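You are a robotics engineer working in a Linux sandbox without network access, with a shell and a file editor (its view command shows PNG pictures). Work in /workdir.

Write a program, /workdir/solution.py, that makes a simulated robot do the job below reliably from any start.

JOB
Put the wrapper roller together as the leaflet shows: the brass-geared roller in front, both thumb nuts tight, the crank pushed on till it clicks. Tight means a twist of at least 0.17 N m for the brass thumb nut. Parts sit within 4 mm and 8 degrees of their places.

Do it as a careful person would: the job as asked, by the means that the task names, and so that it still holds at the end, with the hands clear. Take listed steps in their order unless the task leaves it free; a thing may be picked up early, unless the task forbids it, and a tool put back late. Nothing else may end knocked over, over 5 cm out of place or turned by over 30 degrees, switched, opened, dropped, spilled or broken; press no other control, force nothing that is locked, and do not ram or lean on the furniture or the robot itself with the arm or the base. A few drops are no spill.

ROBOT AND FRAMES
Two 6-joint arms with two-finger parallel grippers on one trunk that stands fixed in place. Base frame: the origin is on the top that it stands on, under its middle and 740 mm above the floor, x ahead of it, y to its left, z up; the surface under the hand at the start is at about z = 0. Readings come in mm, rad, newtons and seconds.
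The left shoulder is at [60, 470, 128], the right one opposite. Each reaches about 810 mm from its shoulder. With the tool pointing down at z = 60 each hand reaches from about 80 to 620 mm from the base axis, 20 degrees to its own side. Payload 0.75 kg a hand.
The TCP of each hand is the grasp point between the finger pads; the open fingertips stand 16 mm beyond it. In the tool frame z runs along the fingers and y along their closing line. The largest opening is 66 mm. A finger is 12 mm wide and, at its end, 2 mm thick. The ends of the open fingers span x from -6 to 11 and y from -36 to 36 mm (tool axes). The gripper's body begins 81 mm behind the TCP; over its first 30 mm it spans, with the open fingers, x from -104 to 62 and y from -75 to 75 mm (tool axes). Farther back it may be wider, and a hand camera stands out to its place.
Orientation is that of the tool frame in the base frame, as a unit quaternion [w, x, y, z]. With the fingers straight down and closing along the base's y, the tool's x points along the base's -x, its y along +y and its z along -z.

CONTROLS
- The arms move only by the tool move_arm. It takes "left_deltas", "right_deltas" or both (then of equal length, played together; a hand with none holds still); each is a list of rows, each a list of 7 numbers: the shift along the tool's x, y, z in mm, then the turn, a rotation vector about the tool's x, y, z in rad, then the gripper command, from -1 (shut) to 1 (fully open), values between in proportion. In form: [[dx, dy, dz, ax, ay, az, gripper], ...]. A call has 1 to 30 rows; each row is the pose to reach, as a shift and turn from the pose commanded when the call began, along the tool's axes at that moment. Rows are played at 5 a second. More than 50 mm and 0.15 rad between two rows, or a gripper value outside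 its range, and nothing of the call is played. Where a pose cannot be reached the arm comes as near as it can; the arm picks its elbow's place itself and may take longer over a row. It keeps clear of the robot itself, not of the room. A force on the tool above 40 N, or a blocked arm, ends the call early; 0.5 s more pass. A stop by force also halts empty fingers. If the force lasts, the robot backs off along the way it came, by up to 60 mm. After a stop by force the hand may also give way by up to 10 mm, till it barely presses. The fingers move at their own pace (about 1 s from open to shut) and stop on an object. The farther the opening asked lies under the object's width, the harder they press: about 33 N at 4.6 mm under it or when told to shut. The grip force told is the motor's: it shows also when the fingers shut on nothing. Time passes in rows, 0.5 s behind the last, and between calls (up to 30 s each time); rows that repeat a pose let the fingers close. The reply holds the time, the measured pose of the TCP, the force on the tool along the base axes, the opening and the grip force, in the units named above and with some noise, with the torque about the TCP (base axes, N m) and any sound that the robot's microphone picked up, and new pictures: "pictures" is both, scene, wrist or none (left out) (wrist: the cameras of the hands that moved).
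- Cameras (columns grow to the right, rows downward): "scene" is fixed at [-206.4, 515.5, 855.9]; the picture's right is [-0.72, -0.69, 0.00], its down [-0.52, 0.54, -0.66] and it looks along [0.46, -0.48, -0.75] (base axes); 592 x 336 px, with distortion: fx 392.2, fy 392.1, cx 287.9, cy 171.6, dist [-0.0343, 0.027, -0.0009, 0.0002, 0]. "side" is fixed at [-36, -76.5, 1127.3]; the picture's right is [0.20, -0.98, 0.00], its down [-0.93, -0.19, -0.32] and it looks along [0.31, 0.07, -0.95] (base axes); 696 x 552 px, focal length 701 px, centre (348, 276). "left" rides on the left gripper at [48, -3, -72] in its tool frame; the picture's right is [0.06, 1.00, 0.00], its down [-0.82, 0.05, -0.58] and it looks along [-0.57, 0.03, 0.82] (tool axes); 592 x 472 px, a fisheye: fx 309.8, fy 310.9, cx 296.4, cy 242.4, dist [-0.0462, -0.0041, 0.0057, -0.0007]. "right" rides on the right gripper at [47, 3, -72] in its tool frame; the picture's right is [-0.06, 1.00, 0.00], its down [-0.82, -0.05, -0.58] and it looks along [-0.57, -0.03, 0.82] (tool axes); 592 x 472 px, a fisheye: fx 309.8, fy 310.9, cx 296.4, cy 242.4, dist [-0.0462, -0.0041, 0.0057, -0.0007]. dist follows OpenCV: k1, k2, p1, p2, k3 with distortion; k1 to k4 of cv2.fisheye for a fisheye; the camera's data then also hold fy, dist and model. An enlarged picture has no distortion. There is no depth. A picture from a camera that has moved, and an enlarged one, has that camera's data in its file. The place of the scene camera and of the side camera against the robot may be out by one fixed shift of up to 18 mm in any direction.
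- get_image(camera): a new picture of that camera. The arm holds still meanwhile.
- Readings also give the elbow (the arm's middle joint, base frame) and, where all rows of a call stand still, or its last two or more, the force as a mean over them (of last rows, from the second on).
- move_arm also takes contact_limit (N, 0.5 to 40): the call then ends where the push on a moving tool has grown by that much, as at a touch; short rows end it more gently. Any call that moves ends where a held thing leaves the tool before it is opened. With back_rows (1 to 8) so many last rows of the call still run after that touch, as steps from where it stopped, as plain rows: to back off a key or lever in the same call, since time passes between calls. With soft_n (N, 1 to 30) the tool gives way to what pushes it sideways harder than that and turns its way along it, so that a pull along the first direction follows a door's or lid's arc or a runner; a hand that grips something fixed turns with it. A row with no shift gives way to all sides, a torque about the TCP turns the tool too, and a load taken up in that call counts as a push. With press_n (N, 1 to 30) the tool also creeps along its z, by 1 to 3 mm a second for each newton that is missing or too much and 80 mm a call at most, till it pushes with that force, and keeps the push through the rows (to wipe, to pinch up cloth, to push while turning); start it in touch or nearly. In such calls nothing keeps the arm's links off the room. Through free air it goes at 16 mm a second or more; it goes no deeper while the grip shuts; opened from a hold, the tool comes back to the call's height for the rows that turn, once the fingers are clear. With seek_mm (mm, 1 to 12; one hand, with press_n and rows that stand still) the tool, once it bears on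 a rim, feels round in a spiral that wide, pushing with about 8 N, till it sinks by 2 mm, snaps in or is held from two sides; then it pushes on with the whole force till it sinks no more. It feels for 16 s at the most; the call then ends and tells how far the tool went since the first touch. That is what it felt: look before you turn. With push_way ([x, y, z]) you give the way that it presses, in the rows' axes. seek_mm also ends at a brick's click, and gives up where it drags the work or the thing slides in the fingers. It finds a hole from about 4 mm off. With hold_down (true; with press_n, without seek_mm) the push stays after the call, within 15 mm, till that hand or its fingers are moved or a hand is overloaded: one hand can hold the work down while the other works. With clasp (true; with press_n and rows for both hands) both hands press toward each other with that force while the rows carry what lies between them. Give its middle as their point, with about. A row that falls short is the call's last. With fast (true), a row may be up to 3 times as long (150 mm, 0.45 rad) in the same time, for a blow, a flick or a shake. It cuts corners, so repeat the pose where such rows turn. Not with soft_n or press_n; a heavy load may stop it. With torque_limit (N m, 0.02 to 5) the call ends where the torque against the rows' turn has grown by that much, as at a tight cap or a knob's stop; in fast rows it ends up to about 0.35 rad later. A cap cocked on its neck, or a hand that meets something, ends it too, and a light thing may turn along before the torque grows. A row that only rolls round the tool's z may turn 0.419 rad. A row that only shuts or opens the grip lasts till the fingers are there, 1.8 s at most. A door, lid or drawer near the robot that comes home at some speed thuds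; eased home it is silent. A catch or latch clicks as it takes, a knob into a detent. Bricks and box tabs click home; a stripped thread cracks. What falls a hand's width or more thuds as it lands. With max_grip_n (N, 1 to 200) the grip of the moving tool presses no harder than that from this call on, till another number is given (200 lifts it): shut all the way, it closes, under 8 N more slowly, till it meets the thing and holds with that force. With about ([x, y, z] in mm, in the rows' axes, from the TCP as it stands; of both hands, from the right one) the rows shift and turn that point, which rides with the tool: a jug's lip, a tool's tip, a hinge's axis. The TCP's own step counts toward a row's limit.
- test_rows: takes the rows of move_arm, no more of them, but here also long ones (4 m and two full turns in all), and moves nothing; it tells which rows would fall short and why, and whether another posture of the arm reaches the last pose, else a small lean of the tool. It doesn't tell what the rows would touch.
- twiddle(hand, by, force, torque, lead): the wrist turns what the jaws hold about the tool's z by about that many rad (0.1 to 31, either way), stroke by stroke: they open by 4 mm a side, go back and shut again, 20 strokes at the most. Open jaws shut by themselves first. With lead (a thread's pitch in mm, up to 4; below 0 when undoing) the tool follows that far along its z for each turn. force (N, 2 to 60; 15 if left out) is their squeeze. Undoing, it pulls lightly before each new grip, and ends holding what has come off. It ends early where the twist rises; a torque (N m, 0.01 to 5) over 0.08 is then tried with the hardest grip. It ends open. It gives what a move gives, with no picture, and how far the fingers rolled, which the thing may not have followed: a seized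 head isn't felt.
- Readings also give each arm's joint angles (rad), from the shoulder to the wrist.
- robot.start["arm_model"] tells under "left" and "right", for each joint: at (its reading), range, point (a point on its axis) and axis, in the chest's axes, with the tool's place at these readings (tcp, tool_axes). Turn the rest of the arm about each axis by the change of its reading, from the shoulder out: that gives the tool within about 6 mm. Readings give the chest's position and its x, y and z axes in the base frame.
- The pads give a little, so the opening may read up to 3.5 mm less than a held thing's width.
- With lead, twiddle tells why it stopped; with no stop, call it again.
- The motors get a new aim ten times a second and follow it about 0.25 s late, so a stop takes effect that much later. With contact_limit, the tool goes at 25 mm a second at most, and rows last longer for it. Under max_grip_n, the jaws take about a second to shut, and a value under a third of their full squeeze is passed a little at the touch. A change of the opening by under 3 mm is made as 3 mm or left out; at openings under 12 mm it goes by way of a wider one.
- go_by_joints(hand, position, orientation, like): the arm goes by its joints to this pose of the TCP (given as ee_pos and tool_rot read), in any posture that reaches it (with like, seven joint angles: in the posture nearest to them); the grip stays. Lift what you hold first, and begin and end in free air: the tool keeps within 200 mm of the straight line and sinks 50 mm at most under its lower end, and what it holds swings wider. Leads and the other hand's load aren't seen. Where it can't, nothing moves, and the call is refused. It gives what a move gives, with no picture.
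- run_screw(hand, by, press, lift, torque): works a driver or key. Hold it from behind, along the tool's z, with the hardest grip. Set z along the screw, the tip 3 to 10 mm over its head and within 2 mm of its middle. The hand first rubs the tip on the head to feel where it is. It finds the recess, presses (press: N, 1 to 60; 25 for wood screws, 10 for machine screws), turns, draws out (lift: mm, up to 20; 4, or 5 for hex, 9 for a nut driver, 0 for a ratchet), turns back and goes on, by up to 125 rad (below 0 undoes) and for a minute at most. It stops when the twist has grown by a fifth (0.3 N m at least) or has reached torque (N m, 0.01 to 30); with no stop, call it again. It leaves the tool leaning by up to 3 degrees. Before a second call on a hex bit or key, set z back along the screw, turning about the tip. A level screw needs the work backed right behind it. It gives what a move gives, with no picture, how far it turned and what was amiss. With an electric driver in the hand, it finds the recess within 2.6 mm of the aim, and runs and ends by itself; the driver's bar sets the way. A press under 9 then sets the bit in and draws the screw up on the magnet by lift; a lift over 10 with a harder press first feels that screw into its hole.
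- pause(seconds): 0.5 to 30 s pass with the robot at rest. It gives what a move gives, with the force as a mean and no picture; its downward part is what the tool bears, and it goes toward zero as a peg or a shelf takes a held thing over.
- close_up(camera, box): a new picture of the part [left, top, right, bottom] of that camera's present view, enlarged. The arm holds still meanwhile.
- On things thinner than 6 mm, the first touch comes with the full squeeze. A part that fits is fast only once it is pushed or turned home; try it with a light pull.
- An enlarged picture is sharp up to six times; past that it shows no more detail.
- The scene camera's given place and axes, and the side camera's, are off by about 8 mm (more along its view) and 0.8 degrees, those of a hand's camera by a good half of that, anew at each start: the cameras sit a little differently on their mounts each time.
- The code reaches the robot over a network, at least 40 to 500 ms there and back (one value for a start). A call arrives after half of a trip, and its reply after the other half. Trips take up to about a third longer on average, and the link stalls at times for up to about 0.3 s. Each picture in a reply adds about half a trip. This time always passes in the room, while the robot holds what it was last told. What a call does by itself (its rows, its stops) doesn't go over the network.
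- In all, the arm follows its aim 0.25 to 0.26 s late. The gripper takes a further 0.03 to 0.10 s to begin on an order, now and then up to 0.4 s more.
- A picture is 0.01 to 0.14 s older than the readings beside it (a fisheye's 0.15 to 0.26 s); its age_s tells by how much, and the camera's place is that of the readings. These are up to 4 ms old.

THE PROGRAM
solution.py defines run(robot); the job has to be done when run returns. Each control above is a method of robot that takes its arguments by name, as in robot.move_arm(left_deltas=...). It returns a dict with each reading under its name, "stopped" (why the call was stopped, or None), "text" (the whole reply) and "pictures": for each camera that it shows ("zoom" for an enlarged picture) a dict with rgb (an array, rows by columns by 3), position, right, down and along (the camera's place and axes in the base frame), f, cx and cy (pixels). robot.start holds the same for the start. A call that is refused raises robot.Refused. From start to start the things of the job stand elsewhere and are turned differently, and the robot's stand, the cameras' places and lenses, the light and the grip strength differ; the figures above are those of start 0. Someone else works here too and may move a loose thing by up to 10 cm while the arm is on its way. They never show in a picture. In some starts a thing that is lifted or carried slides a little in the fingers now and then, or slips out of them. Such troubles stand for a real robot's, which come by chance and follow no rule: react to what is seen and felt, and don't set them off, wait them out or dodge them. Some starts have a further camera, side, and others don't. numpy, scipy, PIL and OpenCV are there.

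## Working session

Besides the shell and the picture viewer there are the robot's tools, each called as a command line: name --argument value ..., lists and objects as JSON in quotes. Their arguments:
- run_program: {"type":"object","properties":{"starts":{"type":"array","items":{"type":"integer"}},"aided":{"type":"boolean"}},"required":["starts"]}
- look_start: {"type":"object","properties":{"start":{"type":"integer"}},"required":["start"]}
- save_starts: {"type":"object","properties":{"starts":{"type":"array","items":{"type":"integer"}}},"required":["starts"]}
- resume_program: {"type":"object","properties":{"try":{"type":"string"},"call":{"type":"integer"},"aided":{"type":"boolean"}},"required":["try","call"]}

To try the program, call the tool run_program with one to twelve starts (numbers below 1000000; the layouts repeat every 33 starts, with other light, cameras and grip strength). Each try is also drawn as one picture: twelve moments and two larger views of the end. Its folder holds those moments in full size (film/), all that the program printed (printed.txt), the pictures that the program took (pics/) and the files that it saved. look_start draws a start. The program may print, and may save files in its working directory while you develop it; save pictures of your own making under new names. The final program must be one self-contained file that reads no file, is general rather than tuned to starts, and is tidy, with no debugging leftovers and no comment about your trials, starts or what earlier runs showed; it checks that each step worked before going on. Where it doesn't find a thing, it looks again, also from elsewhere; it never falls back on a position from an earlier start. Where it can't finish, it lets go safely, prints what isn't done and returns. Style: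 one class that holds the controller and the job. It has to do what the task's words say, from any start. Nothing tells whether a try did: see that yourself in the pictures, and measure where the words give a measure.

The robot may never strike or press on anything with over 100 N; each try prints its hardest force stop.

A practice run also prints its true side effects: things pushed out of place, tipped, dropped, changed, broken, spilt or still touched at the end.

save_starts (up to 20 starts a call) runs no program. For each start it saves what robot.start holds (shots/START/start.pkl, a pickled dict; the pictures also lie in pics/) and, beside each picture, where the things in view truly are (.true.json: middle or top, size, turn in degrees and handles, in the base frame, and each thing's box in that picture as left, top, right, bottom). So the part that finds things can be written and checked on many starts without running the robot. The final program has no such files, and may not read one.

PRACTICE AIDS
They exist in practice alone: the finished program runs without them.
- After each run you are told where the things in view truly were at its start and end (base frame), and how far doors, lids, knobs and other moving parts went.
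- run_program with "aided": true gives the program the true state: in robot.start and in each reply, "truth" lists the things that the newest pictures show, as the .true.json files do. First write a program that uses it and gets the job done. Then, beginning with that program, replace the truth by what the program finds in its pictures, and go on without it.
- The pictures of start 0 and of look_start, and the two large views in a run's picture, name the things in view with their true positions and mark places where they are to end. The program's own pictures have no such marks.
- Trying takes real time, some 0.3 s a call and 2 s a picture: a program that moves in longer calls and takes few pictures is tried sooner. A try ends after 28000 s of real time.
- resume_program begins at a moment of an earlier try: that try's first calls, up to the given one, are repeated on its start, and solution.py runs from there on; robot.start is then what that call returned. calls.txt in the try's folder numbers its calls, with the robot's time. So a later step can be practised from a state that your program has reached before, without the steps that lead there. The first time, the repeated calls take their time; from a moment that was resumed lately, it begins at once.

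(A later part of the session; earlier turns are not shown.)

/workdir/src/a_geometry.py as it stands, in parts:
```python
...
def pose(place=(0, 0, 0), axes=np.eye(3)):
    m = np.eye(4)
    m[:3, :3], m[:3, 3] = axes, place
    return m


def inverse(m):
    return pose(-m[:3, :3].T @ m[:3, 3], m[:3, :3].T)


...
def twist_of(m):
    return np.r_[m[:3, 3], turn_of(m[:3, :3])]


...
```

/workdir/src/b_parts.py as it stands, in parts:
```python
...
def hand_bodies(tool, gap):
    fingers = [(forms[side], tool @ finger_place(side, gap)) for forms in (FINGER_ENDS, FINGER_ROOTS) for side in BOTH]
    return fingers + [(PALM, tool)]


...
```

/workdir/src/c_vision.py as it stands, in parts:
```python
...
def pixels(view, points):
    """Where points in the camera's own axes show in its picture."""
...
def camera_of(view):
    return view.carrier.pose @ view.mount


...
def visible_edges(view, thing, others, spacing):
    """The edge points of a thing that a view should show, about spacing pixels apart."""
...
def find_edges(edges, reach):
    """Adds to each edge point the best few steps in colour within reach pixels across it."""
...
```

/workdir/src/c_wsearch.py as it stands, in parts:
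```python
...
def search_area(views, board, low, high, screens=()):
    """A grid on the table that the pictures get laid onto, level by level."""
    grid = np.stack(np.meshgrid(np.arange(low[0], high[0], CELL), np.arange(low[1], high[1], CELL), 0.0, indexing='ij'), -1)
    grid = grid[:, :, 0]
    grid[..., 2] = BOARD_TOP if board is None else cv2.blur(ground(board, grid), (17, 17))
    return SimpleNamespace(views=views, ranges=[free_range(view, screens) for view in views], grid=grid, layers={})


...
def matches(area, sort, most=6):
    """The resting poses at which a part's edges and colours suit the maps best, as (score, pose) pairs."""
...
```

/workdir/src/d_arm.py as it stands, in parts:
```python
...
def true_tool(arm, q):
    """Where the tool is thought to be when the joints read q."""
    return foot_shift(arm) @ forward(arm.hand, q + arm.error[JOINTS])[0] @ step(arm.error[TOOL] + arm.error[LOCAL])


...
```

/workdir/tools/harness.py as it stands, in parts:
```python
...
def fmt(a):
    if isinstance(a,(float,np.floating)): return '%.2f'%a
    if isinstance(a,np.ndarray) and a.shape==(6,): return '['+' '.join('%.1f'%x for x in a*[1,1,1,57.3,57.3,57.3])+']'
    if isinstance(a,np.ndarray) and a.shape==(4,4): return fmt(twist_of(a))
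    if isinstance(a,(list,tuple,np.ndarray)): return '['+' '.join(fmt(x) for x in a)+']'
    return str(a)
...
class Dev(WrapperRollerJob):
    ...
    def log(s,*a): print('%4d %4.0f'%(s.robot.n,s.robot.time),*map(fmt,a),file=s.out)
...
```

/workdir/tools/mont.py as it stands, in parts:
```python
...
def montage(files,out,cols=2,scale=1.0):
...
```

```bash
cd /workdir; cat src/d_arm.py src/e_control.py
```

```text
# ---------------------------------------------------------------- the arms

HANDS = ('left', 'right')
SIGN = {'left': -1, 'right': 1}
SHOULDER = {'left': np.array([60, 470, 128.0]), 'right': np.array([60, -470, 128.0])}
UPPER_ARM, CRANK_ANGLE, FOREARM, WRIST = 305.9, 0.196, 300.0, 199.7
JOINT_LOW = np.array([-2.8, -1.7, 0.45, -2.5, 0.3, -2.95])
JOINT_HIGH = np.array([2.8, 1.15, 3.0, 2.5, 2.1, 2.95])


def forward(hand, q):
    """The tool's pose at these joint angles, and a point on each joint's axis and its direction."""
    s = SIGN[hand]
    swing = turn(Z * s * q[0])
    fore = swing @ turn(Y * (q[1] + q[2]))
    rolled = fore @ turn(Z * s * q[3])
    axes = rolled @ turn(Y * q[4]) @ turn(Z * s * q[5])
    elbow = SHOULDER[hand] + swing @ turn(Y * (q[1] + CRANK_ANGLE)) @ Z * UPPER_ARM
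    wrist = elbow + fore[:, 2] * FOREARM
    points = np.array([SHOULDER[hand], SHOULDER[hand], elbow, wrist, wrist, wrist])
    lines = np.array([s * Z, swing[:, 1], swing[:, 1], s * fore[:, 2], rolled[:, 1], s * axes[:, 2]])
    return pose(wrist + axes[:, 2] * WRIST, axes), points, lines


def joints_for(hand, tool):
    """Joint angles for a tool pose, elbow up and wrist unflipped; None unless they are well inside their limits."""
    s = SIGN[hand]
    x, y, z = tool[:3, 3] - tool[:3, 2] * WRIST - SHOULDER[hand]
    cosine = (x * x + y * y + z * z - UPPER_ARM ** 2 - FOREARM ** 2) / (2 * UPPER_ARM * FOREARM)
    if abs(cosine) >= 1:
        return None
    heading, bend = np.arctan2(y, x), np.arccos(cosine)
    lean = np.arctan2(np.hypot(x, y), z) - np.arctan2(FOREARM * np.sin(bend), UPPER_ARM + FOREARM * cosine)
    rest = (turn(Z * heading) @ turn(Y * (lean + bend))).T @ tool[:3, :3]
    q = np.array([s * heading, lean - CRANK_ANGLE, bend + CRANK_ANGLE, s * np.arctan2(rest[1, 2], rest[0, 2]),
                  np.arccos(np.clip(rest[2, 2], -1, 1)), s * np.arctan2(rest[2, 1], -rest[2, 0])])
    return q if np.all((q > JOINT_LOW) & (q < JOINT_HIGH)) else None


def jacobian(hand, q):
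    """Twist of the tool, in its own axes, for a turn of each joint."""
    tool, points, lines = forward(hand, q)
    return np.c_[np.cross(lines, tool[:3, 3] - points) @ tool[:3, :3], lines @ tool[:3, :3]].T


def pointing(heading, lean=0.0, roll=0.0):
    """Tool axes: fingers down, leaning by lean towards heading, the camera behind them unless rolled (degrees)."""
    return turn(Z * heading * DEG) @ turn(Y * (180 - lean) * DEG) @ turn(Z * roll * DEG)




def along_z(start, way):
    way = unit(way)
    side = unit(np.cross(way, (0.6, 0.8, 0.0123)))
    return pose(start, np.c_[side, np.cross(way, side), way])


UPPER_LINK = shape([barrel(2, [(40, 50), (UPPER_ARM + 35, 50)], sides=8)], pitch=12)
FORE_LINK = shape([barrel(2, [(-30, 36), (FOREARM, 36)], sides=8)], pitch=12)
ARM_FOOT = shape([barrel(2, [(0, 112), (22, 112)], sides=8), barrel(2, [(22, 80), (175, 80)], sides=8)], pitch=12)
POLE = shape([barrel(2, [(0, 62), (25, 62)], sides=8), box((-30, 30), (-30, 30), (25, 900))], pitch=12)
FIXTURES = [(POLE, pose())] + [(ARM_FOOT, pose(SHOULDER[hand] * (1, 1, 0))) for hand in HANDS]


def link_bodies(hand, q):
    shoulder, _, elbow, wrist = forward(hand, q)[1][:4]
    return [(UPPER_LINK, along_z(shoulder, elbow - shoulder)), (FORE_LINK, along_z(elbow, wrist - elbow))]


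# How the true tool pose differs from the readings: offsets of the six joints, of the tool, of the arm's foot,
# and a rest that holds only near the present posture.
JOINTS, TOOL, FOOT, LOCAL = (slice(k, k + 6) for k in range(0, 24, 6))
LOCAL_DOUBT = spread(0.9, 0.25)
FIRST_DOUBT = block_diag(np.diag((np.array([1, 1.5, 2, 3, 3, 3]) * DEG) ** 2), spread(1.5, 0.5), spread(3, 0.5), LOCAL_DOUBT)

# How far, in rad, the command leads a joint that moves forward or backward against its friction, and the bounds on that.
FIRST_LEAD = np.array([[5, 0, 8, 5, 2, 6], [-5, -26, -6, -4, -7, -4]]) / 1000
LEAST_LEAD = np.array([[0, -25, -15, -4, -14, -4], [-16, -55, -45, -16, -22, -16]]) / 1000
MOST_LEAD = np.array([[16, 18, 28, 16, 16, 16], [0, -5, 8, 4, 8, 4]]) / 1000


def foot_shift(arm):
    return pose(SHOULDER[arm.hand]) @ step(arm.error[FOOT]) @ pose(-SHOULDER[arm.hand])


def true_tool(arm, q):
    """Where the tool is thought to be when the joints read q."""
    return foot_shift(arm) @ forward(arm.hand, q + arm.error[JOINTS])[0] @ step(arm.error[TOOL] + arm.error[LOCAL])


def readings_for(arm, tool):
    """What the joints read when the tool truly is at this pose; None out of reach."""
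    q = joints_for(arm.hand, inverse(foot_shift(arm)) @ tool @ inverse(step(arm.error[TOOL] + arm.error[LOCAL])))
    return None if q is None else q - arm.error[JOINTS]


def error_slopes(arm, q):
    """Twist of the true tool, in its own axes, for each of the arm's errors."""
    foot = adjoint(inverse(true_tool(arm, q)) @ pose(SHOULDER[arm.hand]))
    return np.hstack([jacobian(arm.hand, q + arm.error[JOINTS]), np.eye(6), foot, np.eye(6)])


# ---------------------------------------------------------------- the controller and the job

FRAME_DOUBT = spread((1.5, 1.5, 0.1), (0.04, 0.04, 0.5))
SURVEY = [((370, 120), -55), ((210, 110), -80), ((470, 330), -20), ((240, 330), -45)]
TABLE_LOW, TABLE_HIGH = (20, -600), (680, 600)


def flat(place):
    """The nearest pose that is level on the table."""
    return pose(place[:3, 3] * (1, 1, 0), turn(Z * np.arctan2(place[1, 0], place[0, 0])))


def apart(one, other, lever=40.0):
    """How far two poses differ, in mm; a turn counts by what it moves at the end of lever."""
    twist = twist_of(inverse(one) @ other)
    return np.hypot(np.linalg.norm(twist[:3]), lever * np.linalg.norm(twist[3:]))


def between(one, other, share):
    return one @ step(twist_of(inverse(one) @ other) * share)


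class WrapperRollerJob:
    """Puts the wrapper roller together. A step that goes wrong raises RuntimeError and is tried anew."""

    def __init__(self, robot):
        self.robot, self.things = robot, []
        self.board = self.frame = None
        self.arms = [SimpleNamespace(hand=hand, error=np.zeros(24), doubt=FIRST_DOUBT.copy(), lead=FIRST_LEAD.copy(),
                                     q=None, opening=WIDEST, held=None, hold=None, mount=None) for hand in HANDS]
        self.note(robot.start)

    # ------------------------------------------------------------ readings

    def note(self, reply):
        """Takes over the readings of a reply; what is known of an arm's local error fades as it moves."""
        self.reply = reply
        for arm in self.arms:
            w, x, y, z = reply[arm.hand + '_tool_rot']
            arm.read = pose(reply[arm.hand + '_ee_pos'], Rotation.from_quat([x, y, z, w]).as_matrix())
            arm.joints, arm.gap = list(reply[arm.hand + '_joint angles']), reply[arm.hand + '_finger_gap']
            q = np.delete(arm.joints, 2)
            slope, miss = jacobian(arm.hand, q)[:3], twist_of(inverse(forward(arm.hand, q)[0]) @ arm.read)[:3]
            q = q + np.linalg.solve(slope.T @ slope + 3e4 * np.eye(6), slope.T @ miss)
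            if arm.q is not None:
                self.fade(arm, np.linalg.norm(q - arm.q))
            arm.q = q
        return reply

    @staticmethod
    def fade(arm, amount):
        keep = np.ones(24)
        keep[LOCAL] = np.exp(-amount)
        arm.error, arm.doubt = arm.error * keep, arm.doubt * np.outer(keep, keep)
        arm.doubt[LOCAL, LOCAL] += (1 - np.exp(-2 * amount)) * LOCAL_DOUBT

    @staticmethod
    def tool(arm):
        return true_tool(arm, arm.q)

    def other(self, arm):
        return self.arms[arm is self.arms[0]]

    # ------------------------------------------------------------ moving

    def synchronise(self, arm):
        """Makes the arm's command known by sending it to where it is; only in free air."""
        x, y, z, w = Rotation.from_matrix(arm.read[:3, :3]).as_quat()
        arm.aim, arm.command = arm.read, arm.q
        try:
            self.note(self.robot.go_by_joints(hand=arm.hand, position=arm.aim[:3, 3].tolist(),
                                              orientation=[float(v) for v in (w, x, y, z)], like=arm.joints))
        except self.robot.Refused:
            pass

    def play(self, arm, commands, pace=1.0, **options):
        """Sends the arm's command through these joint angles; False if the move was stopped."""
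        poses, last = [], arm.command
        for q in commands:
            travel = np.abs(jacobian(arm.hand, last) @ (q - last)) + np.abs(jacobian(arm.hand, q) @ (q - last))
            count = max(np.linalg.norm(travel[:3]) / 76, np.linalg.norm(travel[3:]) / 0.24, np.abs(q - last).max() / 0.12)
            count = int(np.ceil(count / pace + 1e-6))
            poses += [forward(arm.hand, last + (q - last) * (k + 1) / count)[0] for k in range(count)]
            last = q
        while poses:
            rows, poses = poses[:22], poses[22:]
            deltas = [[*twist_of(inverse(arm.aim) @ row).tolist(), float(2 * arm.opening / WIDEST - 1)] for row in rows]
            reply = self.note(self.robot.move_arm(**{arm.hand + '_deltas': deltas}, pictures='none', **options))
            if reply['stopped']:
                self.log('stopped', arm.hand, reply['stopped'])  # DEV
                arm.aim, arm.command = arm.read, arm.q
                return False
            arm.aim = rows[-1]
        arm.command = last
        return True

    def follow(self, arm, path, pace=1.0, learn=False):
        """Takes the joint readings through path, each command leading its joint by the slack that friction leaves."""
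        commands, q, lead = [], arm.q, arm.command - arm.q
        for goal in path:
            way = np.where(np.abs(goal - q) > 0.0009, np.sign(goal - q), 0)
            before, lead = lead, np.where(way > 0, arm.lead[0], np.where(way < 0, arm.lead[1], lead))
            if np.abs(lead - before).max() > 0.008 and np.abs(goal - q).max() > 0.004:
                commands.append(q + before + 0.8 * (lead - before))
            commands.append(goal + lead)
            q = goal
        start = arm.q  # DEV
        if not self.play(arm, commands, pace):
            raise RuntimeError(f'the {arm.hand} arm was stopped: {self.reply["stopped"]}')
        self.trace(arm, start, path[-1], learn)  # DEV
        if learn:
            moving = np.array([way > 0, way < 0])
            arm.lead = np.clip(arm.lead + 0.85 * moving * (arm.command - arm.q - arm.lead), LEAST_LEAD, MOST_LEAD)

    def reach(self, arm, tool):
        q = readings_for(arm, tool)
        if q is None:
            raise RuntimeError(f'a pose is out of reach of the {arm.hand} arm')
        return q

    def line(self, arm, tool, pace=0.6):
        """A straight move of the true tool."""
        start = self.tool(arm)
        count = int(apart(start, tool, 100) / 20) + 1
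        self.follow(arm, [self.reach(arm, between(start, tool, (k + 1) / count)) for k in range(count)], pace)

    def settle(self, arm, tool, within=0.8, lever=40.0, tries=7):
        """Corrects till the true tool is within so many mm of a pose; tells how far off it stays."""
        for _ in range(tries):
            if apart(self.tool(arm), tool, lever) <= within:
                break
            self.follow(arm, [self.reach(arm, tool)], learn=True)
        return apart(self.tool(arm), tool, lever)

    def set_fingers(self, arm, opening):
        arm.opening = float(np.clip(opening, 0, WIDEST))
        self.play(arm, [arm.command])

    # ------------------------------------------------------------ keeping clear

    def bodies(self, arm, tool, gap=None, held=True):
        """The hand at a pose, with what it holds."""
        carried = [(arm.held.form, tool @ arm.hold)] if held and arm.held else []
        return hand_bodies(tool, max(arm.gap, arm.opening) if gap is None else gap) + carried

    def obstacles(self, without=()):
        known = list(FIXTURES)
        if self.frame:
            known += [(FRAME, self.frame.pose), (STUDS, self.frame.pose)]
            known += [(form, self.board.pose) for form in (BOARD, HOLDERS, LEAFLET)]
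        skip = [id(thing) for thing in (*without, *(arm.held for arm in self.arms))]
        return known + [(thing.form, thing.pose) for thing in self.things if id(thing) not in skip]

    def room_for(self, arm, q, obstacles):
        """The least gap between an arm at these readings and its surroundings."""
        bodies = self.bodies(arm, true_tool(arm, q))
        own_foot = FIXTURES[1 + HANDS.index(arm.hand)]
        links = link_bodies(arm.hand, q + arm.error[JOINTS])
        return min(clearance(bodies, obstacles), min(lowest(*body) for body in bodies),
                   clearance(links, [body for body in obstacles if body is not own_foot]))

    def raised(self, arm, q, height):
        """Readings with the tool so much higher, and nearer to the shoulder where the reach asks for it."""
        tool = true_tool(arm, q)
        inward = unit((SHOULDER[arm.hand] - tool[:3, 3]) * (1, 1, 0))
        options = (readings_for(arm, moved(tool, Z * height + inward * shift)) for shift in (0, 25, 50, 90, 140))
        return next((option for option in options if option is not None), q)

    def travel(self, arm, goal, margin=12.0):
        """Goes to these readings by the joints, over whatever is in the way."""
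        partner = self.other(arm)
        obstacles = self.obstacles() + self.bodies(partner, self.tool(partner)) + link_bodies(partner.hand, partner.q)
        ends = self.room_for(arm, arm.q, obstacles), self.room_for(arm, goal, obstacles)
        best, best_path = -np.inf, None
        heights = sorted(itertools.product((0, 40, 90, 160, 240), repeat=2), key=lambda pair: (max(pair), sum(pair)))
        for first, second, by_home in [(*pair, home) for home in (False, True) for pair in heights]:
            path = [self.raised(arm, arm.q, first)] * bool(first) + [self.home(arm)] * by_home
            path += [self.raised(arm, goal, second)] * bool(second) + [goal]
            samples = np.vstack([np.linspace(a, b, int(np.abs(b - a).max() / 0.035) + 2)[1:]
                                 for a, b in zip([arm.q] + path, path)])
            worst = np.inf
            for k in np.argsort(np.arange(len(samples)) * 0.618034 % 1):
                needed = min(margin, ends[0] - 1 + 2 * k, ends[1] - 1 + 2 * (len(samples) - 1 - k))
                worst = min(worst, self.room_for(arm, samples[k], obstacles) - needed)
                if worst < min(best, 0):
                    break
            if worst > best:
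                best, best_path = worst, path
            if best >= 0:
                break
        if best < 4 - margin:
            raise RuntimeError(f'no free way for the {arm.hand} arm')
        self.follow(arm, best_path, 0.7 if arm.held else 1.0)

    @staticmethod
    def home(arm):
        return joints_for(arm.hand, pose((290, -SIGN[arm.hand] * 450, 270), pointing(0)))

    def park(self, arm):
        if np.abs(arm.q - self.home(arm)).max() > 0.1:
            self.travel(arm, self.home(arm))

    # ------------------------------------------------------------ looking

    def look(self, arm):
        picture = self.robot.get_image(camera=arm.hand)['pictures'][arm.hand]
        carrier = SimpleNamespace(pose=self.tool(arm), arm=arm, q=arm.q, gap=arm.gap)
        if arm.mount is None:
            arm.mount = inverse(arm.read) @ camera_in(picture)
        return make_view(picture, carrier, arm.mount, hand_bodies(pose(), arm.gap + 2)[:4] + [(RAIL, pose())])

    def calibrate_camera(self, arm, views):
        """Finds where the camera truly sits on the hand, from the fingers at different openings."""
        camera, fingers, copies = SimpleNamespace(pose=arm.mount), [], []
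        for view in views:
            places = {side: finger_place(side, view.carrier.gap) for side in BOTH}
            shows = [SimpleNamespace(form=FINGER_ENDS[side], pose=places[side]) for side in BOTH]
            roots = [(FINGER_ROOTS[side], inverse(arm.mount) @ places[side]) for side in BOTH]
            copies.append(SimpleNamespace(**{**vars(view), 'carrier': camera, 'mount': pose(), 'blinds': roots, 'shows': shows}))
            fingers += shows
        fit(copies, fingers, [belief(camera, arm.mount, spread((2.3, 2.3, 5), 0.4))], reaches=(40, 25, 12, 6, 3), spacing=4)
        self.log('mount', arm.hand, twist_of(inverse(arm.mount) @ camera.pose), [f.support for f in fingers])  # DEV
        if np.mean([finger.support for finger in fingers]) < 0.5:
            return False
        arm.mount = camera.pose
        for view in views:
            view.mount = arm.mount
        return True

    def study(self, view, things=(), beliefs=(), reaches=(12, 5, 3), learn=True):
        """Fits a picture to the frame, the board and these things, and corrects the arm's error by it."""
        carrier, arm, before = view.carrier, view.carrier.arm, self.frame.pose
        carrier.pose = expected = true_tool(arm, carrier.q)
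        slopes = error_slopes(arm, carrier.q)
        doubt = slopes @ arm.doubt @ slopes.T
        screens = [thing for thing in self.things if not any(thing is one for one in things)]
        screens.append(SimpleNamespace(form=STUDS, pose=self.frame.pose))
        fit([view], [self.frame, self.board, *things],
            [belief(carrier, expected, doubt), belief(self.frame, before, FRAME_DOUBT), *beliefs], reaches, screens)
        self.snap(view, things, expected)  # DEV
        self.frame.pose = flat(self.frame.pose) if self.frame.support > 0.5 else before
        if learn and (self.frame.support > 0.5 or self.frame.count < 40):
            gain = arm.doubt @ slopes.T @ np.linalg.inv(doubt)
            arm.error = arm.error + gain @ twist_of(inverse(expected) @ carrier.pose)
            arm.doubt = arm.doubt + gain @ (carrier.covariance - doubt) @ gain.T
        for thing in self.things:
            if thing.seat is not None:
                thing.pose = self.frame.pose @ thing.seat

    def viewpoint(self, arm, target, heading, distance=340.0):
        """Readings at which the camera looks steeply down at a point on the table; None out of reach."""
        for lean, turned in itertools.product((-15, 0, 12), (0, 40, -40)):
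            axes = pointing(heading + turned, lean)
            eye = np.array([*target[:2], 0]) - distance * axes @ unit((-0.36, 0, 0.93))
            q = readings_for(arm, pose(eye - axes @ (48, 0, -72), axes))
            if q is not None:
                return q
        return None

    def survey(self):
        """Pictures of the whole table from both hands."""
        views = []
        for arm in self.arms:
            self.park(self.other(arm))
            own = []
            for (x, y), heading in SURVEY:
                side = -SIGN[arm.hand]
                self.travel(arm, self.viewpoint(arm, (x, side * y), side * heading))
                own.append(self.look(arm))
            views += own
        return views
```

```bash
cd /workdir; cat tools/harness.py tools/lib.py tools/truth.py tools/mont.py solution.py; ls runs runs/012_start0 runs/012_start0/pics; cat shots/0/pics/*side.true.json | head -150
```

```text
"""dev harness: logs, checkpoints"""
import sys,time,pickle,traceback
sys.path.insert(0,'/workdir/tools')
import lib
from lib import *
def fmt(a):
    if isinstance(a,(float,np.floating)): return '%.2f'%a
    if isinstance(a,np.ndarray) and a.shape==(6,): return '['+' '.join('%.1f'%x for x in a*[1,1,1,57.3,57.3,57.3])+']'
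    if isinstance(a,np.ndarray) and a.shape==(4,4): return fmt(twist_of(a))
    if isinstance(a,(list,tuple,np.ndarray)): return '['+' '.join(fmt(x) for x in a)+']'
    return str(a)
class Spy:
    def __init__(s,robot): s.r=robot; s.n=0; s.pics=0; s.truth=robot.start.get('truth'); s.start=robot.start; s.Refused=robot.Refused; s.time=0; s.last=None
    def __getattr__(s,name):
        f=getattr(s.r,name)
        def call(**kw):
            s.n+=1; r=f(**kw); s.time=r.get('time_s',s.time); s.last=r
            if r.get('pictures'): s.pics+=1
            if r.get('truth'): s.truth=r['truth']
            return r
        return call
class Dev(WrapperRollerJob):
    def __init__(s,robot):
        s.out=open('log.txt','w',buffering=1); s.traces=[]; s.snaps=[]; s.t0=time.time()
        super().__init__(Spy(robot))
    def log(s,*a): print('%4d %4.0f'%(s.robot.n,s.robot.time),*map(fmt,a),file=s.out)
    def trace(s,arm,start,goal,learn): s.traces.append(dict(n=s.robot.n,hand=arm.hand,start=start,goal=goal,q=arm.q,cmd=arm.command,learn=learn,lead=arm.lead.copy(),held=arm.held.sort.name if arm.held else None,force=s.reply[arm.hand+'_ft_force']))
    def look(s,arm):
        v=super().look(arm); v.n=s.robot.n; v.truth=s.robot.truth; cv2.imwrite('look%04d.png'%v.n,v.rgb[...,::-1]); return v
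    def snap(s,view,things,expected):
        th=[s.frame,s.board,*things]
        s.log('  study',view.carrier.arm.hand[0],'d',twist_of(inverse(expected)@view.carrier.pose),' '.join('%s:%.2f/%d'%(t.sort.name[:5] if hasattr(t,'sort') else 'board',t.support,t.count) for t in th))
        s.snaps.append(dict(n=view.n,view={k:v for k,v in vars(view).items() if k not in('rgb','soft','blinds','carrier','shows')},carrier=view.carrier.pose,q=view.carrier.q,gap=view.carrier.gap,hand=view.carrier.arm.hand,expected=expected,
            things=[(t.sort.name if hasattr(t,'sort') else 'board',t.pose) for t in th],screens=[(t.sort.name,t.pose) for t in s.things if not any(t is o for o in things)]))
    def save(s):
        pickle.dump(dict(traces=s.traces,snaps=s.snaps),open('dev.pkl','wb'))
        print('calls',s.robot.n,'pics',s.robot.pics,'real %.0f cpu %.0f'%(time.time()-s.t0,time.process_time()))
"""loads the source pieces into one namespace"""
import glob,pickle,sys,os
for _f in sorted(glob.glob('/workdir/src/*.py')): exec(compile(open(_f).read(),_f,'exec'))
sys.path.insert(0,'/workdir/tools')
from mont import montage
NS=SimpleNamespace
np.set_printoptions(precision=2,suppress=True,linewidth=200)
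def q2R(q): return Rotation.from_quat([q[1],q[2],q[3],q[0]]).as_matrix()
def draw(view,things,scale=1,sets=None,screens=()):
    im=cv2.resize(view.rgb[...,::-1].copy(),None,fx=scale,fy=scale,interpolation=cv2.INTER_CUBIC)
    for t in things:
        e=visible_edges(view,t,[o for o in (*things,*screens) if o is not t],4/scale)
        if not len(e.index): continue
        find_edges(e,3); ok=np.max((np.abs(e.offset)<1+np.hypot(.5,.25*view.f/e.distance)[:,None])*e.weight,axis=1)>.15
        for p,o in zip(pixels(view,e.rays@camera_of(view)[:3,:3]),ok):
            x,y=np.round((p+.5)*scale-.5).astype(int); im[y:y+1+(scale<1.5)*0+1,x:x+2]=(255,255,0) if o else (255,0,255)
    return im
def load(run): return pickle.load(open(glob.glob(f'/workdir/runs/{run}*/log.pkl')[0],'rb'))
import json,glob
def things(s):
    out={}
    for c in ['side','scene','left','right']:
        try: d=json.load(open(f'/workdir/shots/{s}/pics/000_{c}.true.json'))
        except FileNotFoundError: continue
        for t in d['things']:
            out[(t['name'],tuple(t['centre']))]=t
    return list(out.values())
import sys,cv2,numpy as np
def montage(files,out,cols=2,scale=1.0):
    ims=[cv2.imread(f) if isinstance(f,str) else f for f in files]
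    ims=[cv2.resize(i,None,fx=scale,fy=scale,interpolation=cv2.INTER_AREA if scale<1 else cv2.INTER_CUBIC) for i in ims]
    h=max(i.shape[0] for i in ims); w=max(i.shape[1] for i in ims)
    rows=(len(ims)+cols-1)//cols
    M=np.zeros((rows*h,cols*w,3),np.uint8)
    for k,i in enumerate(ims):
        r,c=divmod(k,cols); M[r*h:r*h+i.shape[0],c*w:c*w+i.shape[1]]=i
        if isinstance(files[k],str): cv2.putText(M,'/'.join(files[k].split('/')[-3::2])[-28:],(c*w+3,r*h+12),0,0.4,(0,255,255),1)
    cv2.imwrite(out,M)
if __name__=='__main__':
    montage(sys.argv[4:],sys.argv[1],int(sys.argv[2]),float(sys.argv[3]))
import sys; sys.path.insert(0,'/workdir/tools')
from harness import *
def run(robot):
    j=Dev(robot); arm=j.arms[1]
    f=lambda a:' '.join('%5.1f'%x for x in a*1e3)
    try:
        j.synchronise(arm); j.park(arm)
        G=pose((400,-60,200),pointing(50,20)); q0=j.reach(arm,G); j.travel(arm,q0)
        def go(d,n=1,tag=''):
            j.play(arm,[q0+np.array(d)/1e3]*n); j.log(tag,str(d).ljust(22),n,f(arm.q-q0))
        def wait(): j.note(j.robot.pause(seconds=1)); j.log('pause'.ljust(25),f(arm.q-q0))
        go([0,-20,-10,0,0,0]); wait(); go([0,-20,-10,0,0,0],5); wait()
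        for n in (1,4):
            for k in (2,4,6,8,10,12,0,12,0,12,0): go([0,-20,-10,0,k,0],n)
        for k in (2,4,6,8,10,12,0,12,0): go([0,-20,-10,k,0,0],1)
        for k in (-8,-32,-8,-32,-8,-32): go([0,k,-10,0,0,0],1)
        wait()
        for k in (-8,-32,-8,-32): go([0,k,-10,0,0,0],4)
    finally: j.save()
runs:
002_start1
005_start0
006_start1
007_start1
008_start23
009_start10
009_start2
009_start4
010_start4
011_start4
012_start0
012_start25
012_start5
012_start9
013_start0
014_start0

runs/012_start0:
calls.txt
dev.pkl
film
film.png
log.txt
look0005.png
look0007.png
look0009.png
look0011.png
look0013.png
look0078.png
look0080.png
look0082.png
look0084.png
look0086.png
pics
printed.txt
solution.py
views.pkl

runs/012_start0/pics:
000_left.json
000_left.png
000_right.json
000_right.png
000_scene.json
000_scene.png
000_side.json
000_side.png
006_left.json
006_left.png
008_left.json
008_left.png
011_left.json
011_left.png
013_left.json
013_left.png
015_left.json
015_left.png
094_right.json
094_right.png
096_right.json
096_right.png
099_right.json
099_right.png
101_right.json
101_right.png
103_right.json
103_right.png
{"time_s": 0.0, "things": [{"name": "steel flour pan", "centre": [225.0, 285.0, 18.0], "size": [152.0, 100.0, 20.0], "yaw": -153.0, "tilt": 5, "foot_top_z": [0.0, 35.0], "handles": [[203.0, 328.0, 20.0]], "box": [126, 242, 205, 344]}, {"name": "white wiper bar", "centre": [515.0, -290.0, 23.0], "size": [204.0, 8.0, 30.0], "yaw": -90.0, "tilt": 0, "foot_top_z": [8.0, 38.0], "box": [476, 182, 600, 215]}, {"name": "drive roller", "centre": [490.0, 281.0, 25.0], "size": [30.0, 30.0, 239.0], "yaw": 0.0, "tilt": 90, "foot_top_z": [8.0, 42.0], "box": [141, 129, 277, 166]}, {"name": "blue bearing block", "centre": [294.0, 120.0, 23.0], "size": [20.0, 92.0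, 29.0], "yaw": -177.0, "tilt": 0, "foot_top_z": [8.0, 37.0], "box": [243, 260, 301, 282]}, {"name": "white wiper bar", "centre": [558.0, -355.0, 4.0], "size": [204.0, 8.0, 30.0], "yaw": 87.0, "tilt": 90, "foot_top_z": [0.0, 8.0], "box": [515, 166, 635, 209]}, {"name": "idler roller", "centre": [420.0, 292.0, 25.0], "size": [30.0, 30.0, 217.0], "yaw": 0.0, "tilt": 90, "foot_top_z": [8.0, 42.0], "box": [129, 164, 255, 202]}, {"name": "blue bearing block", "centre": [225.0, 32.0, 19.0], "size": [20.0, 92.0, 29.0], "yaw": 83.0, "tilt": 15, "foot_top_z": [-7.0, 45.0], "box": [299, 294, 329, 352]}, {"name": "yellow hopper", "centre": [179.0, -300.0, 26.0], "size": [153.0, 94.0, 44.0], "yaw": -51.0, "tilt": 5, "foot_top_z": [0.0, 52.0], "handles": [[226.0, -359.0, 40.0]], "box": [458, 374, 564, 443]}, {"name": "grey gear guard", "centre": [375.0, -195.0, 58.0], "size": [24.0, 84.0, 100.0], "yaw": -90.0, "tilt": 0, "foot_top_z": [8.0, 108.0], "box": [463, 219, 489, 271]}, {"name": "brass thumb nut", "centre": [275.0, -85.0, 17.0], "size": [24.0, 22.0, 18.0], "yaw": -90.0, "tilt": 0, "foot_top_z": [8.0, 26.0], "box": [385, 300, 400, 316]}, {"name": "brass thumb nut", "centre": [269.0, -139.0, 17.0], "size": [24.0, 22.0, 18.0], "yaw": -77.0, "tilt": 0, "foot_top_z": [8.0, 26.0], "box": [417, 310, 432, 326]}, {"name": "crank", "centre": [400.0, -317.0, 19.0], "size": [78.0, 22.0, 85.0], "yaw": 0.0, "tilt": 90, "foot_top_z": [8.0, 30.0], "box": [515, 241, 573, 285]}, {"name": "red roller frame", "centre": [415.0, 14.0, 77.0], "size": [248.0, 130.0, 138.0], "yaw": -90.0, "tilt": 0, "foot_top_z": [8.0, 146.0], "box": [271, 154, 429, 269]}, {"name": "green drying board", "centre": [385.0, 0.0, 11.0], "size": [840.0, 310.0, 22.0], "yaw": -90.0, "tilt": 0, "foot_top_z": [0.0, 22.0], "box":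 [92, 124, 611, 376]}, {"name": "wrapper roller leaflet", "centre": [640.0, 68.0, 133.0], "size": [420.0, 193.0, 265.0], "yaw": -90.0, "tilt": 0, "foot_top_z": [0.0, 265.0], "box": [218, 0, 492, 173]}]}
```

View /workdir/start0/pics/000_side.png

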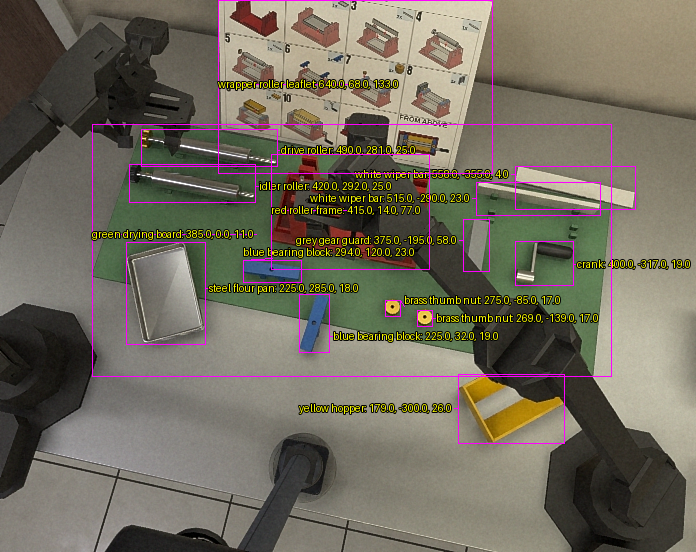

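View /workdir/start0/pics/000_scene.png

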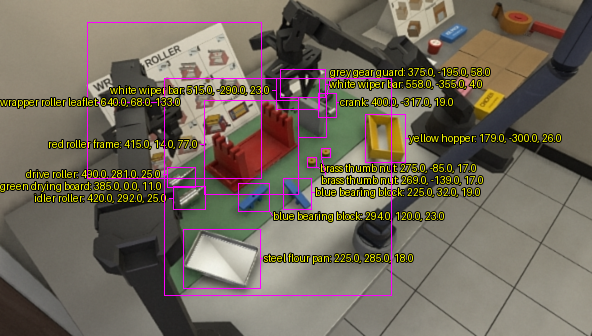

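```bash
cd /workdir; cat > tools/lib.py <<'EOF'
"""loads the source pieces into one namespace"""
import glob,pickle,sys,os,time
_src=''.join(open(_f).read() for _f in sorted(glob.glob('/workdir/src/*.py')))
_name='/workdir/v/all_%x.py'%(hash(len(_src))^__import__('zlib').crc32(_src.encode()))
if not os.path.exists(_name): open(_name,'w').write(_src)
exec(compile(_src,_name,'exec'))
sys.path.insert(0,'/workdir/tools')
from mont import montage
NS=SimpleNamespace
np.set_printoptions(precision=2,suppress=True,linewidth=200)
def q2R(q): return Rotation.from_quat([q[1],q[2],q[3],q[0]]).as_matrix()
def draw(view,things,scale=1,sets=None,screens=()):
    im=cv2.resize(view.rgb[...,::-1].copy(),None,fx=scale,fy=scale,interpolation=cv2.INTER_CUBIC)
    for t in things:
        e=visible_edges(view,t,[o for o in (*things,*screens) if o is not t],4/scale)
        if not len(e.index): continue
        find_edges(e,3); ok=np.max((np.abs(e.offset)<1+np.hypot(.5,.25*view.f/e.distance)[:,None])*e.weight,axis=1)>.15
        for p,o in zip(pixels(view,e.rays@camera_of(view)[:3,:3]),ok):
            x,y=np.round((p+.5)*scale-.5).astype(int); im[y:y+1+(scale<1.5)*0+1,x:x+2]=(255,255,0) if o else (255,0,255)
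    return im
def load(run): return pickle.load(open(glob.glob(f'/workdir/runs/{run}*/log.pkl')[0],'rb'))
EOF
python3 - <<'EOF'
import sys; sys.path.insert(0,'/workdir/tools')
from lib import *
V=pickle.load(open('runs/012_start0/views.pkl','rb'))
print(V[0].keys())
for v in V: print(v['hand'],v['q'],v['gap'])
montage([v['rgb'][...,::-1] for k,v in enumerate(V) if k%5<4],'v/m.png',4,0.75)
EOF
cat runs/012_start0/solution.py
```

```text
dict_keys(['view', 'hand', 'q', 'gap'])
left [ 0.82  0.13  1.37  0.01  1.66 -0.14] 66.0
left [ 1.2   0.27  1.16 -0.06  1.98 -0.21] 66.0
left [ 0.32  0.46  0.87 -0.    2.09 -0.03] 66.0
left [ 0.68 -0.3   1.82 -0.03  1.88 -0.11] 66.0
left [ 0.68 -0.31  1.83 -0.03  1.87 -0.11] 20.5
right [ 0.83  0.12  1.39  0.    1.65 -0.13] 66.0
right [ 1.2   0.27  1.17 -0.06  1.98 -0.21] 66.0
right [ 0.33  0.47  0.86 -0.    2.1  -0.02] 66.0
right [ 0.69 -0.3   1.82 -0.03  1.88 -0.1 ] 66.0
right [ 0.69 -0.3   1.82 -0.03  1.88 -0.1 ] 20.2
import sys; sys.path.insert(0,'/workdir/tools')
from harness import *
def run(robot):
    j=Dev(robot)
    try:
        for arm in j.arms: j.synchronise(arm)
        views=[]
        for arm in j.arms:
            j.park(j.other(arm)); own=[]; side=-SIGN[arm.hand]
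            for (x,y),heading in SURVEY:
                j.travel(arm,j.viewpoint(arm,(x,side*y),side*heading)); own.append(j.look(arm))
            j.set_fingers(arm,20); own.append(j.look(arm)); j.set_fingers(arm,66)
            m0=arm.mount
            j.calibrate_camera(arm,own[-3:])
            for v in own: v.mount=arm.mount
            views+=own
            rng=np.random.default_rng(1)
            for p,hd,ln in (((400,side*60,200),side*-50,20),((300,side*250,150),side*-30,0)):
                G=pose(p,pointing(hd,ln)); j.travel(arm,j.reach(arm,G)); n=j.robot.n
                j.log('settle',j.settle(arm,G,.7),j.robot.n-n)
                for d in ((3,0,0),(0,-2,0),(0,0,-8),(0,0,-8),(1,1,-8),(0,0,10)):
                    G=moved(G,np.array(d,float)); n=j.robot.n; j.log('settle',d,j.settle(arm,G,.7),j.robot.n-n)
        pickle.dump([dict(view={k:x for k,x in vars(v).items() if k not in('soft','blinds','carrier','shows')},hand=v.carrier.arm.hand,q=v.carrier.q,gap=v.carrier.gap) for v in views],open('views.pkl','wb'))
    finally: j.save()Traceback (most recent call last):
  File "<stdin>", line 6, in <module>
KeyError: 'rgb'
```

View /workdir/v/m.png

```text
The path /workdir/v/m.png does not exist. Please provide a valid path.
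```

```bash
cd /workdir; python3 - <<'EOF'
import sys; sys.path.insert(0,'/workdir/tools')
from lib import *
V=pickle.load(open('runs/012_start0/views.pkl','rb'))
montage([v['view']['rgb'][...,::-1] for k,v in enumerate(V) if k%5<4],'v/m.png',4,0.75)
EOF
```

```text
(no output)
```

View /workdir/v/m.png

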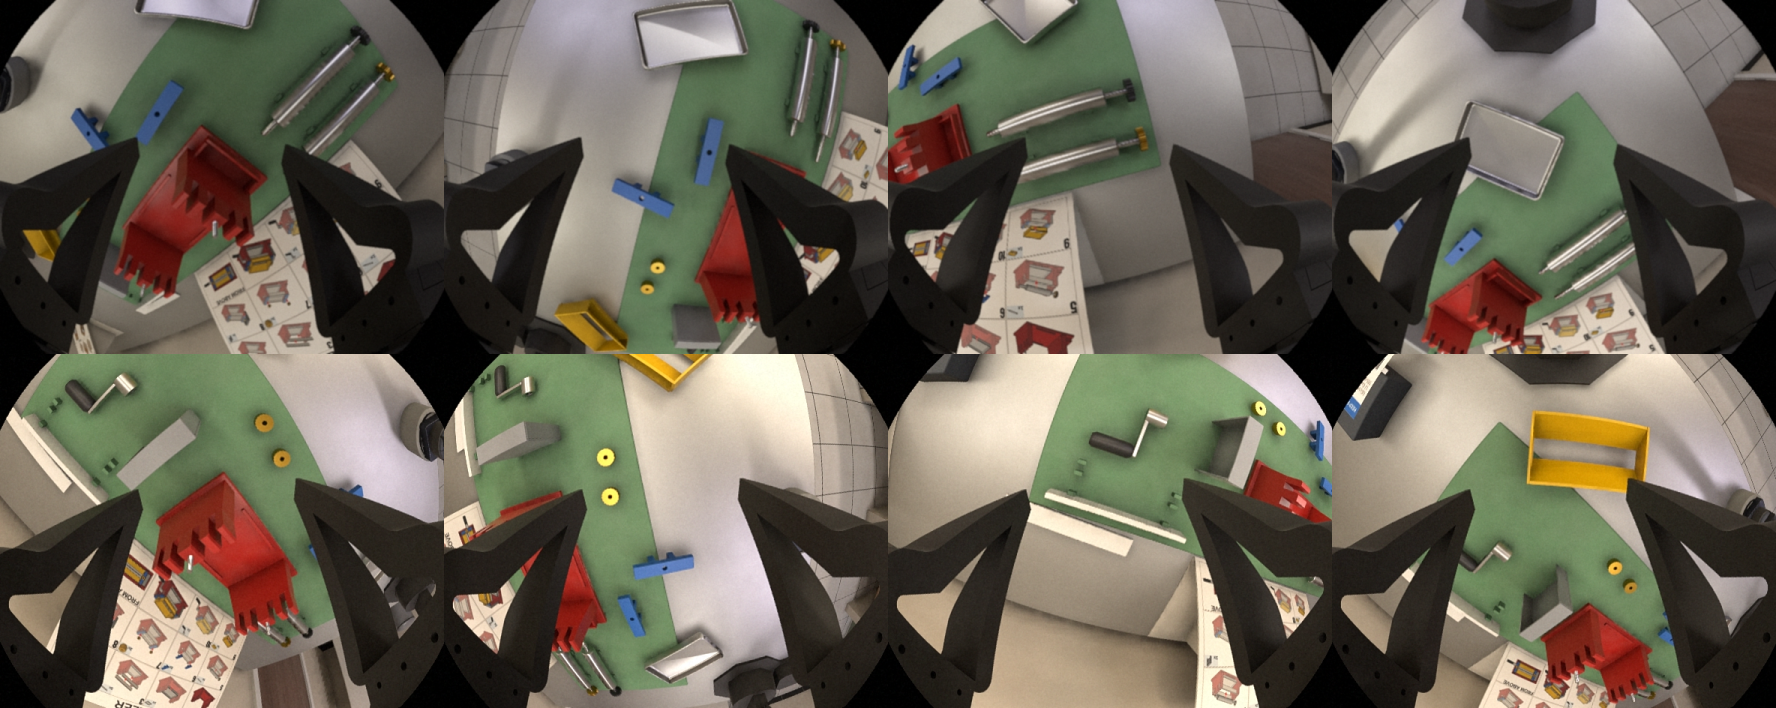

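```bash
cd /workdir; cat > tools/offline.py <<'EOF'
from lib import *
import truth as TR
from harness import fmt
class Off(WrapperRollerJob):
    def __init__(s,run):
        s.things=[]; s.board=s.frame=None; s.verbose=True
        s.arms=[SimpleNamespace(hand=hand,error=np.zeros(24),doubt=FIRST_DOUBT.copy(),q=None,opening=WIDEST,held=None,hold=None,mount=None) for hand in HANDS]
        s.views=[]
        for k,d in enumerate(pickle.load(open(f'/workdir/runs/{run}/views.pkl','rb'))):
            if d['gap']<60: continue
            arm=s.arms[HANDS.index(d['hand'])]; v=NS(**d['view']); v.soft=cv2.GaussianBlur(v.rgb.astype(np.float32),(0,0),0.7)
            v.carrier=NS(pose=true_tool(arm,d['q']),arm=arm,q=d['q'],gap=d['gap']); v.shows=None; v.n=k
            v.blinds=hand_bodies(pose(),d['gap']+2)[:4]+[(RAIL,pose())]; s.views.append(v)
    def log(s,*a):
        if s.verbose: print(*map(fmt,a))
    def snap(s,view,things,expected):
        s.log('  study',view.carrier.arm.hand[0],'d',twist_of(inverse(expected)@view.carrier.pose),' '.join('%s:%.2f/%d'%(t.sort.name[:5] if hasattr(t,'sort') else 'board',t.support,t.count) for t in [s.frame,s.board,*things]))
EOF
cat > /tmp/t1.py <<'EOF'
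import sys; sys.path.insert(0,'/workdir/tools')
from offline import *
ims=[]
for run in ('012_start0','012_start9','012_start5','012_start25'):
    j=Off(run)
    for v in (j.views[0],j.views[4]):
        t=time.time()
        area=search_area([v],None,(200,-250),(600,250))
        ms=matches(area,STAND,4)
        print(run,[(round(float(s),2),fmt(p)) for s,p in ms],'%.1fs'%(time.time()-t))
        if ms: ims.append(draw(v,[NS(form=FRAME,pose=ms[0][1])]))
montage(ims,'/workdir/v/m.png',4,.75)
EOF
python3 /tmp/t1.py
```

```text
012_start0 [(0.43, '[415.0 -22.5 0.0 0.0 0.0 1.9]'), (0.3, '[412.5 -95.0 0.0 -0.0 -0.0 -175.3]'), (0.28, '[417.5 -130.0 0.0 0.0 0.0 0.0]'), (0.27, '[470.0 -27.5 0.0 0.0 0.0 0.0]')] 0.6s
012_start0 [(0.4, '[425.0 -10.0 0.0 0.0 0.0 177.2]'), (0.39, '[425.0 -22.5 0.0 0.0 0.0 -3.8]'), (0.36, '[450.0 100.0 0.0 0.0 0.0 -22.6]'), (0.34, '[457.5 125.0 0.0 0.0 0.0 160.2]')] 0.6s
012_start9 [(0.49, '[417.5 5.0 0.0 0.0 0.0 0.0]'), (0.34, '[417.5 -30.0 0.0 0.0 0.0 0.0]'), (0.31, '[412.5 62.5 0.0 -0.0 -0.0 -175.3]'), (0.31, '[440.0 -122.5 0.0 -0.0 -0.0 -158.3]')] 0.7s
012_start9 [(0.37, '[420.0 10.0 0.0 0.0 0.0 1.9]'), (0.36, '[420.0 25.0 0.0 -0.0 -0.0 -177.2]'), (0.32, '[485.0 15.0 0.0 0.0 0.0 3.8]'), (0.3, '[427.5 135.0 0.0 0.0 0.0 171.5]')] 0.6s
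012_start5 [(0.47, '[415.0 0.0 0.0 0.0 0.0 -3.8]'), (0.34, '[420.0 -35.0 0.0 0.0 0.0 0.0]'), (0.32, '[427.5 -117.5 0.0 0.0 0.0 15.1]'), (0.32, '[422.5 -72.5 0.0 -0.0 -0.0 -173.4]')] 0.6s
012_start5 [(0.4, '[427.5 -12.5 0.0 0.0 0.0 -3.8]'), (0.39, '[425.0 2.5 0.0 0.0 0.0 179.1]'), (0.34, '[450.0 125.0 0.0 0.0 0.0 164.0]'), (0.33, '[442.5 97.5 0.0 0.0 0.0 -20.7]')] 0.5s
012_start25 [(0.43, '[422.5 -45.0 0.0 0.0 0.0 1.9]'), (0.34, '[422.5 -80.0 0.0 0.0 0.0 0.0]'), (0.29, '[417.5 27.5 0.0 -0.0 -0.0 -175.3]'), (0.28, '[435.0 -137.5 0.0 0.0 0.0 18.8]')] 0.6s
012_start25 [(0.49, '[400.0 -45.0 0.0 0.0 0.0 3.8]'), (0.41, '[395.0 -20.0 0.0 -0.0 -0.0 -175.3]'), (0.34, '[420.0 117.5 0.0 0.0 0.0 158.3]'), (0.34, '[407.5 132.5 0.0 0.0 0.0 169.6]')] 0.7s
```

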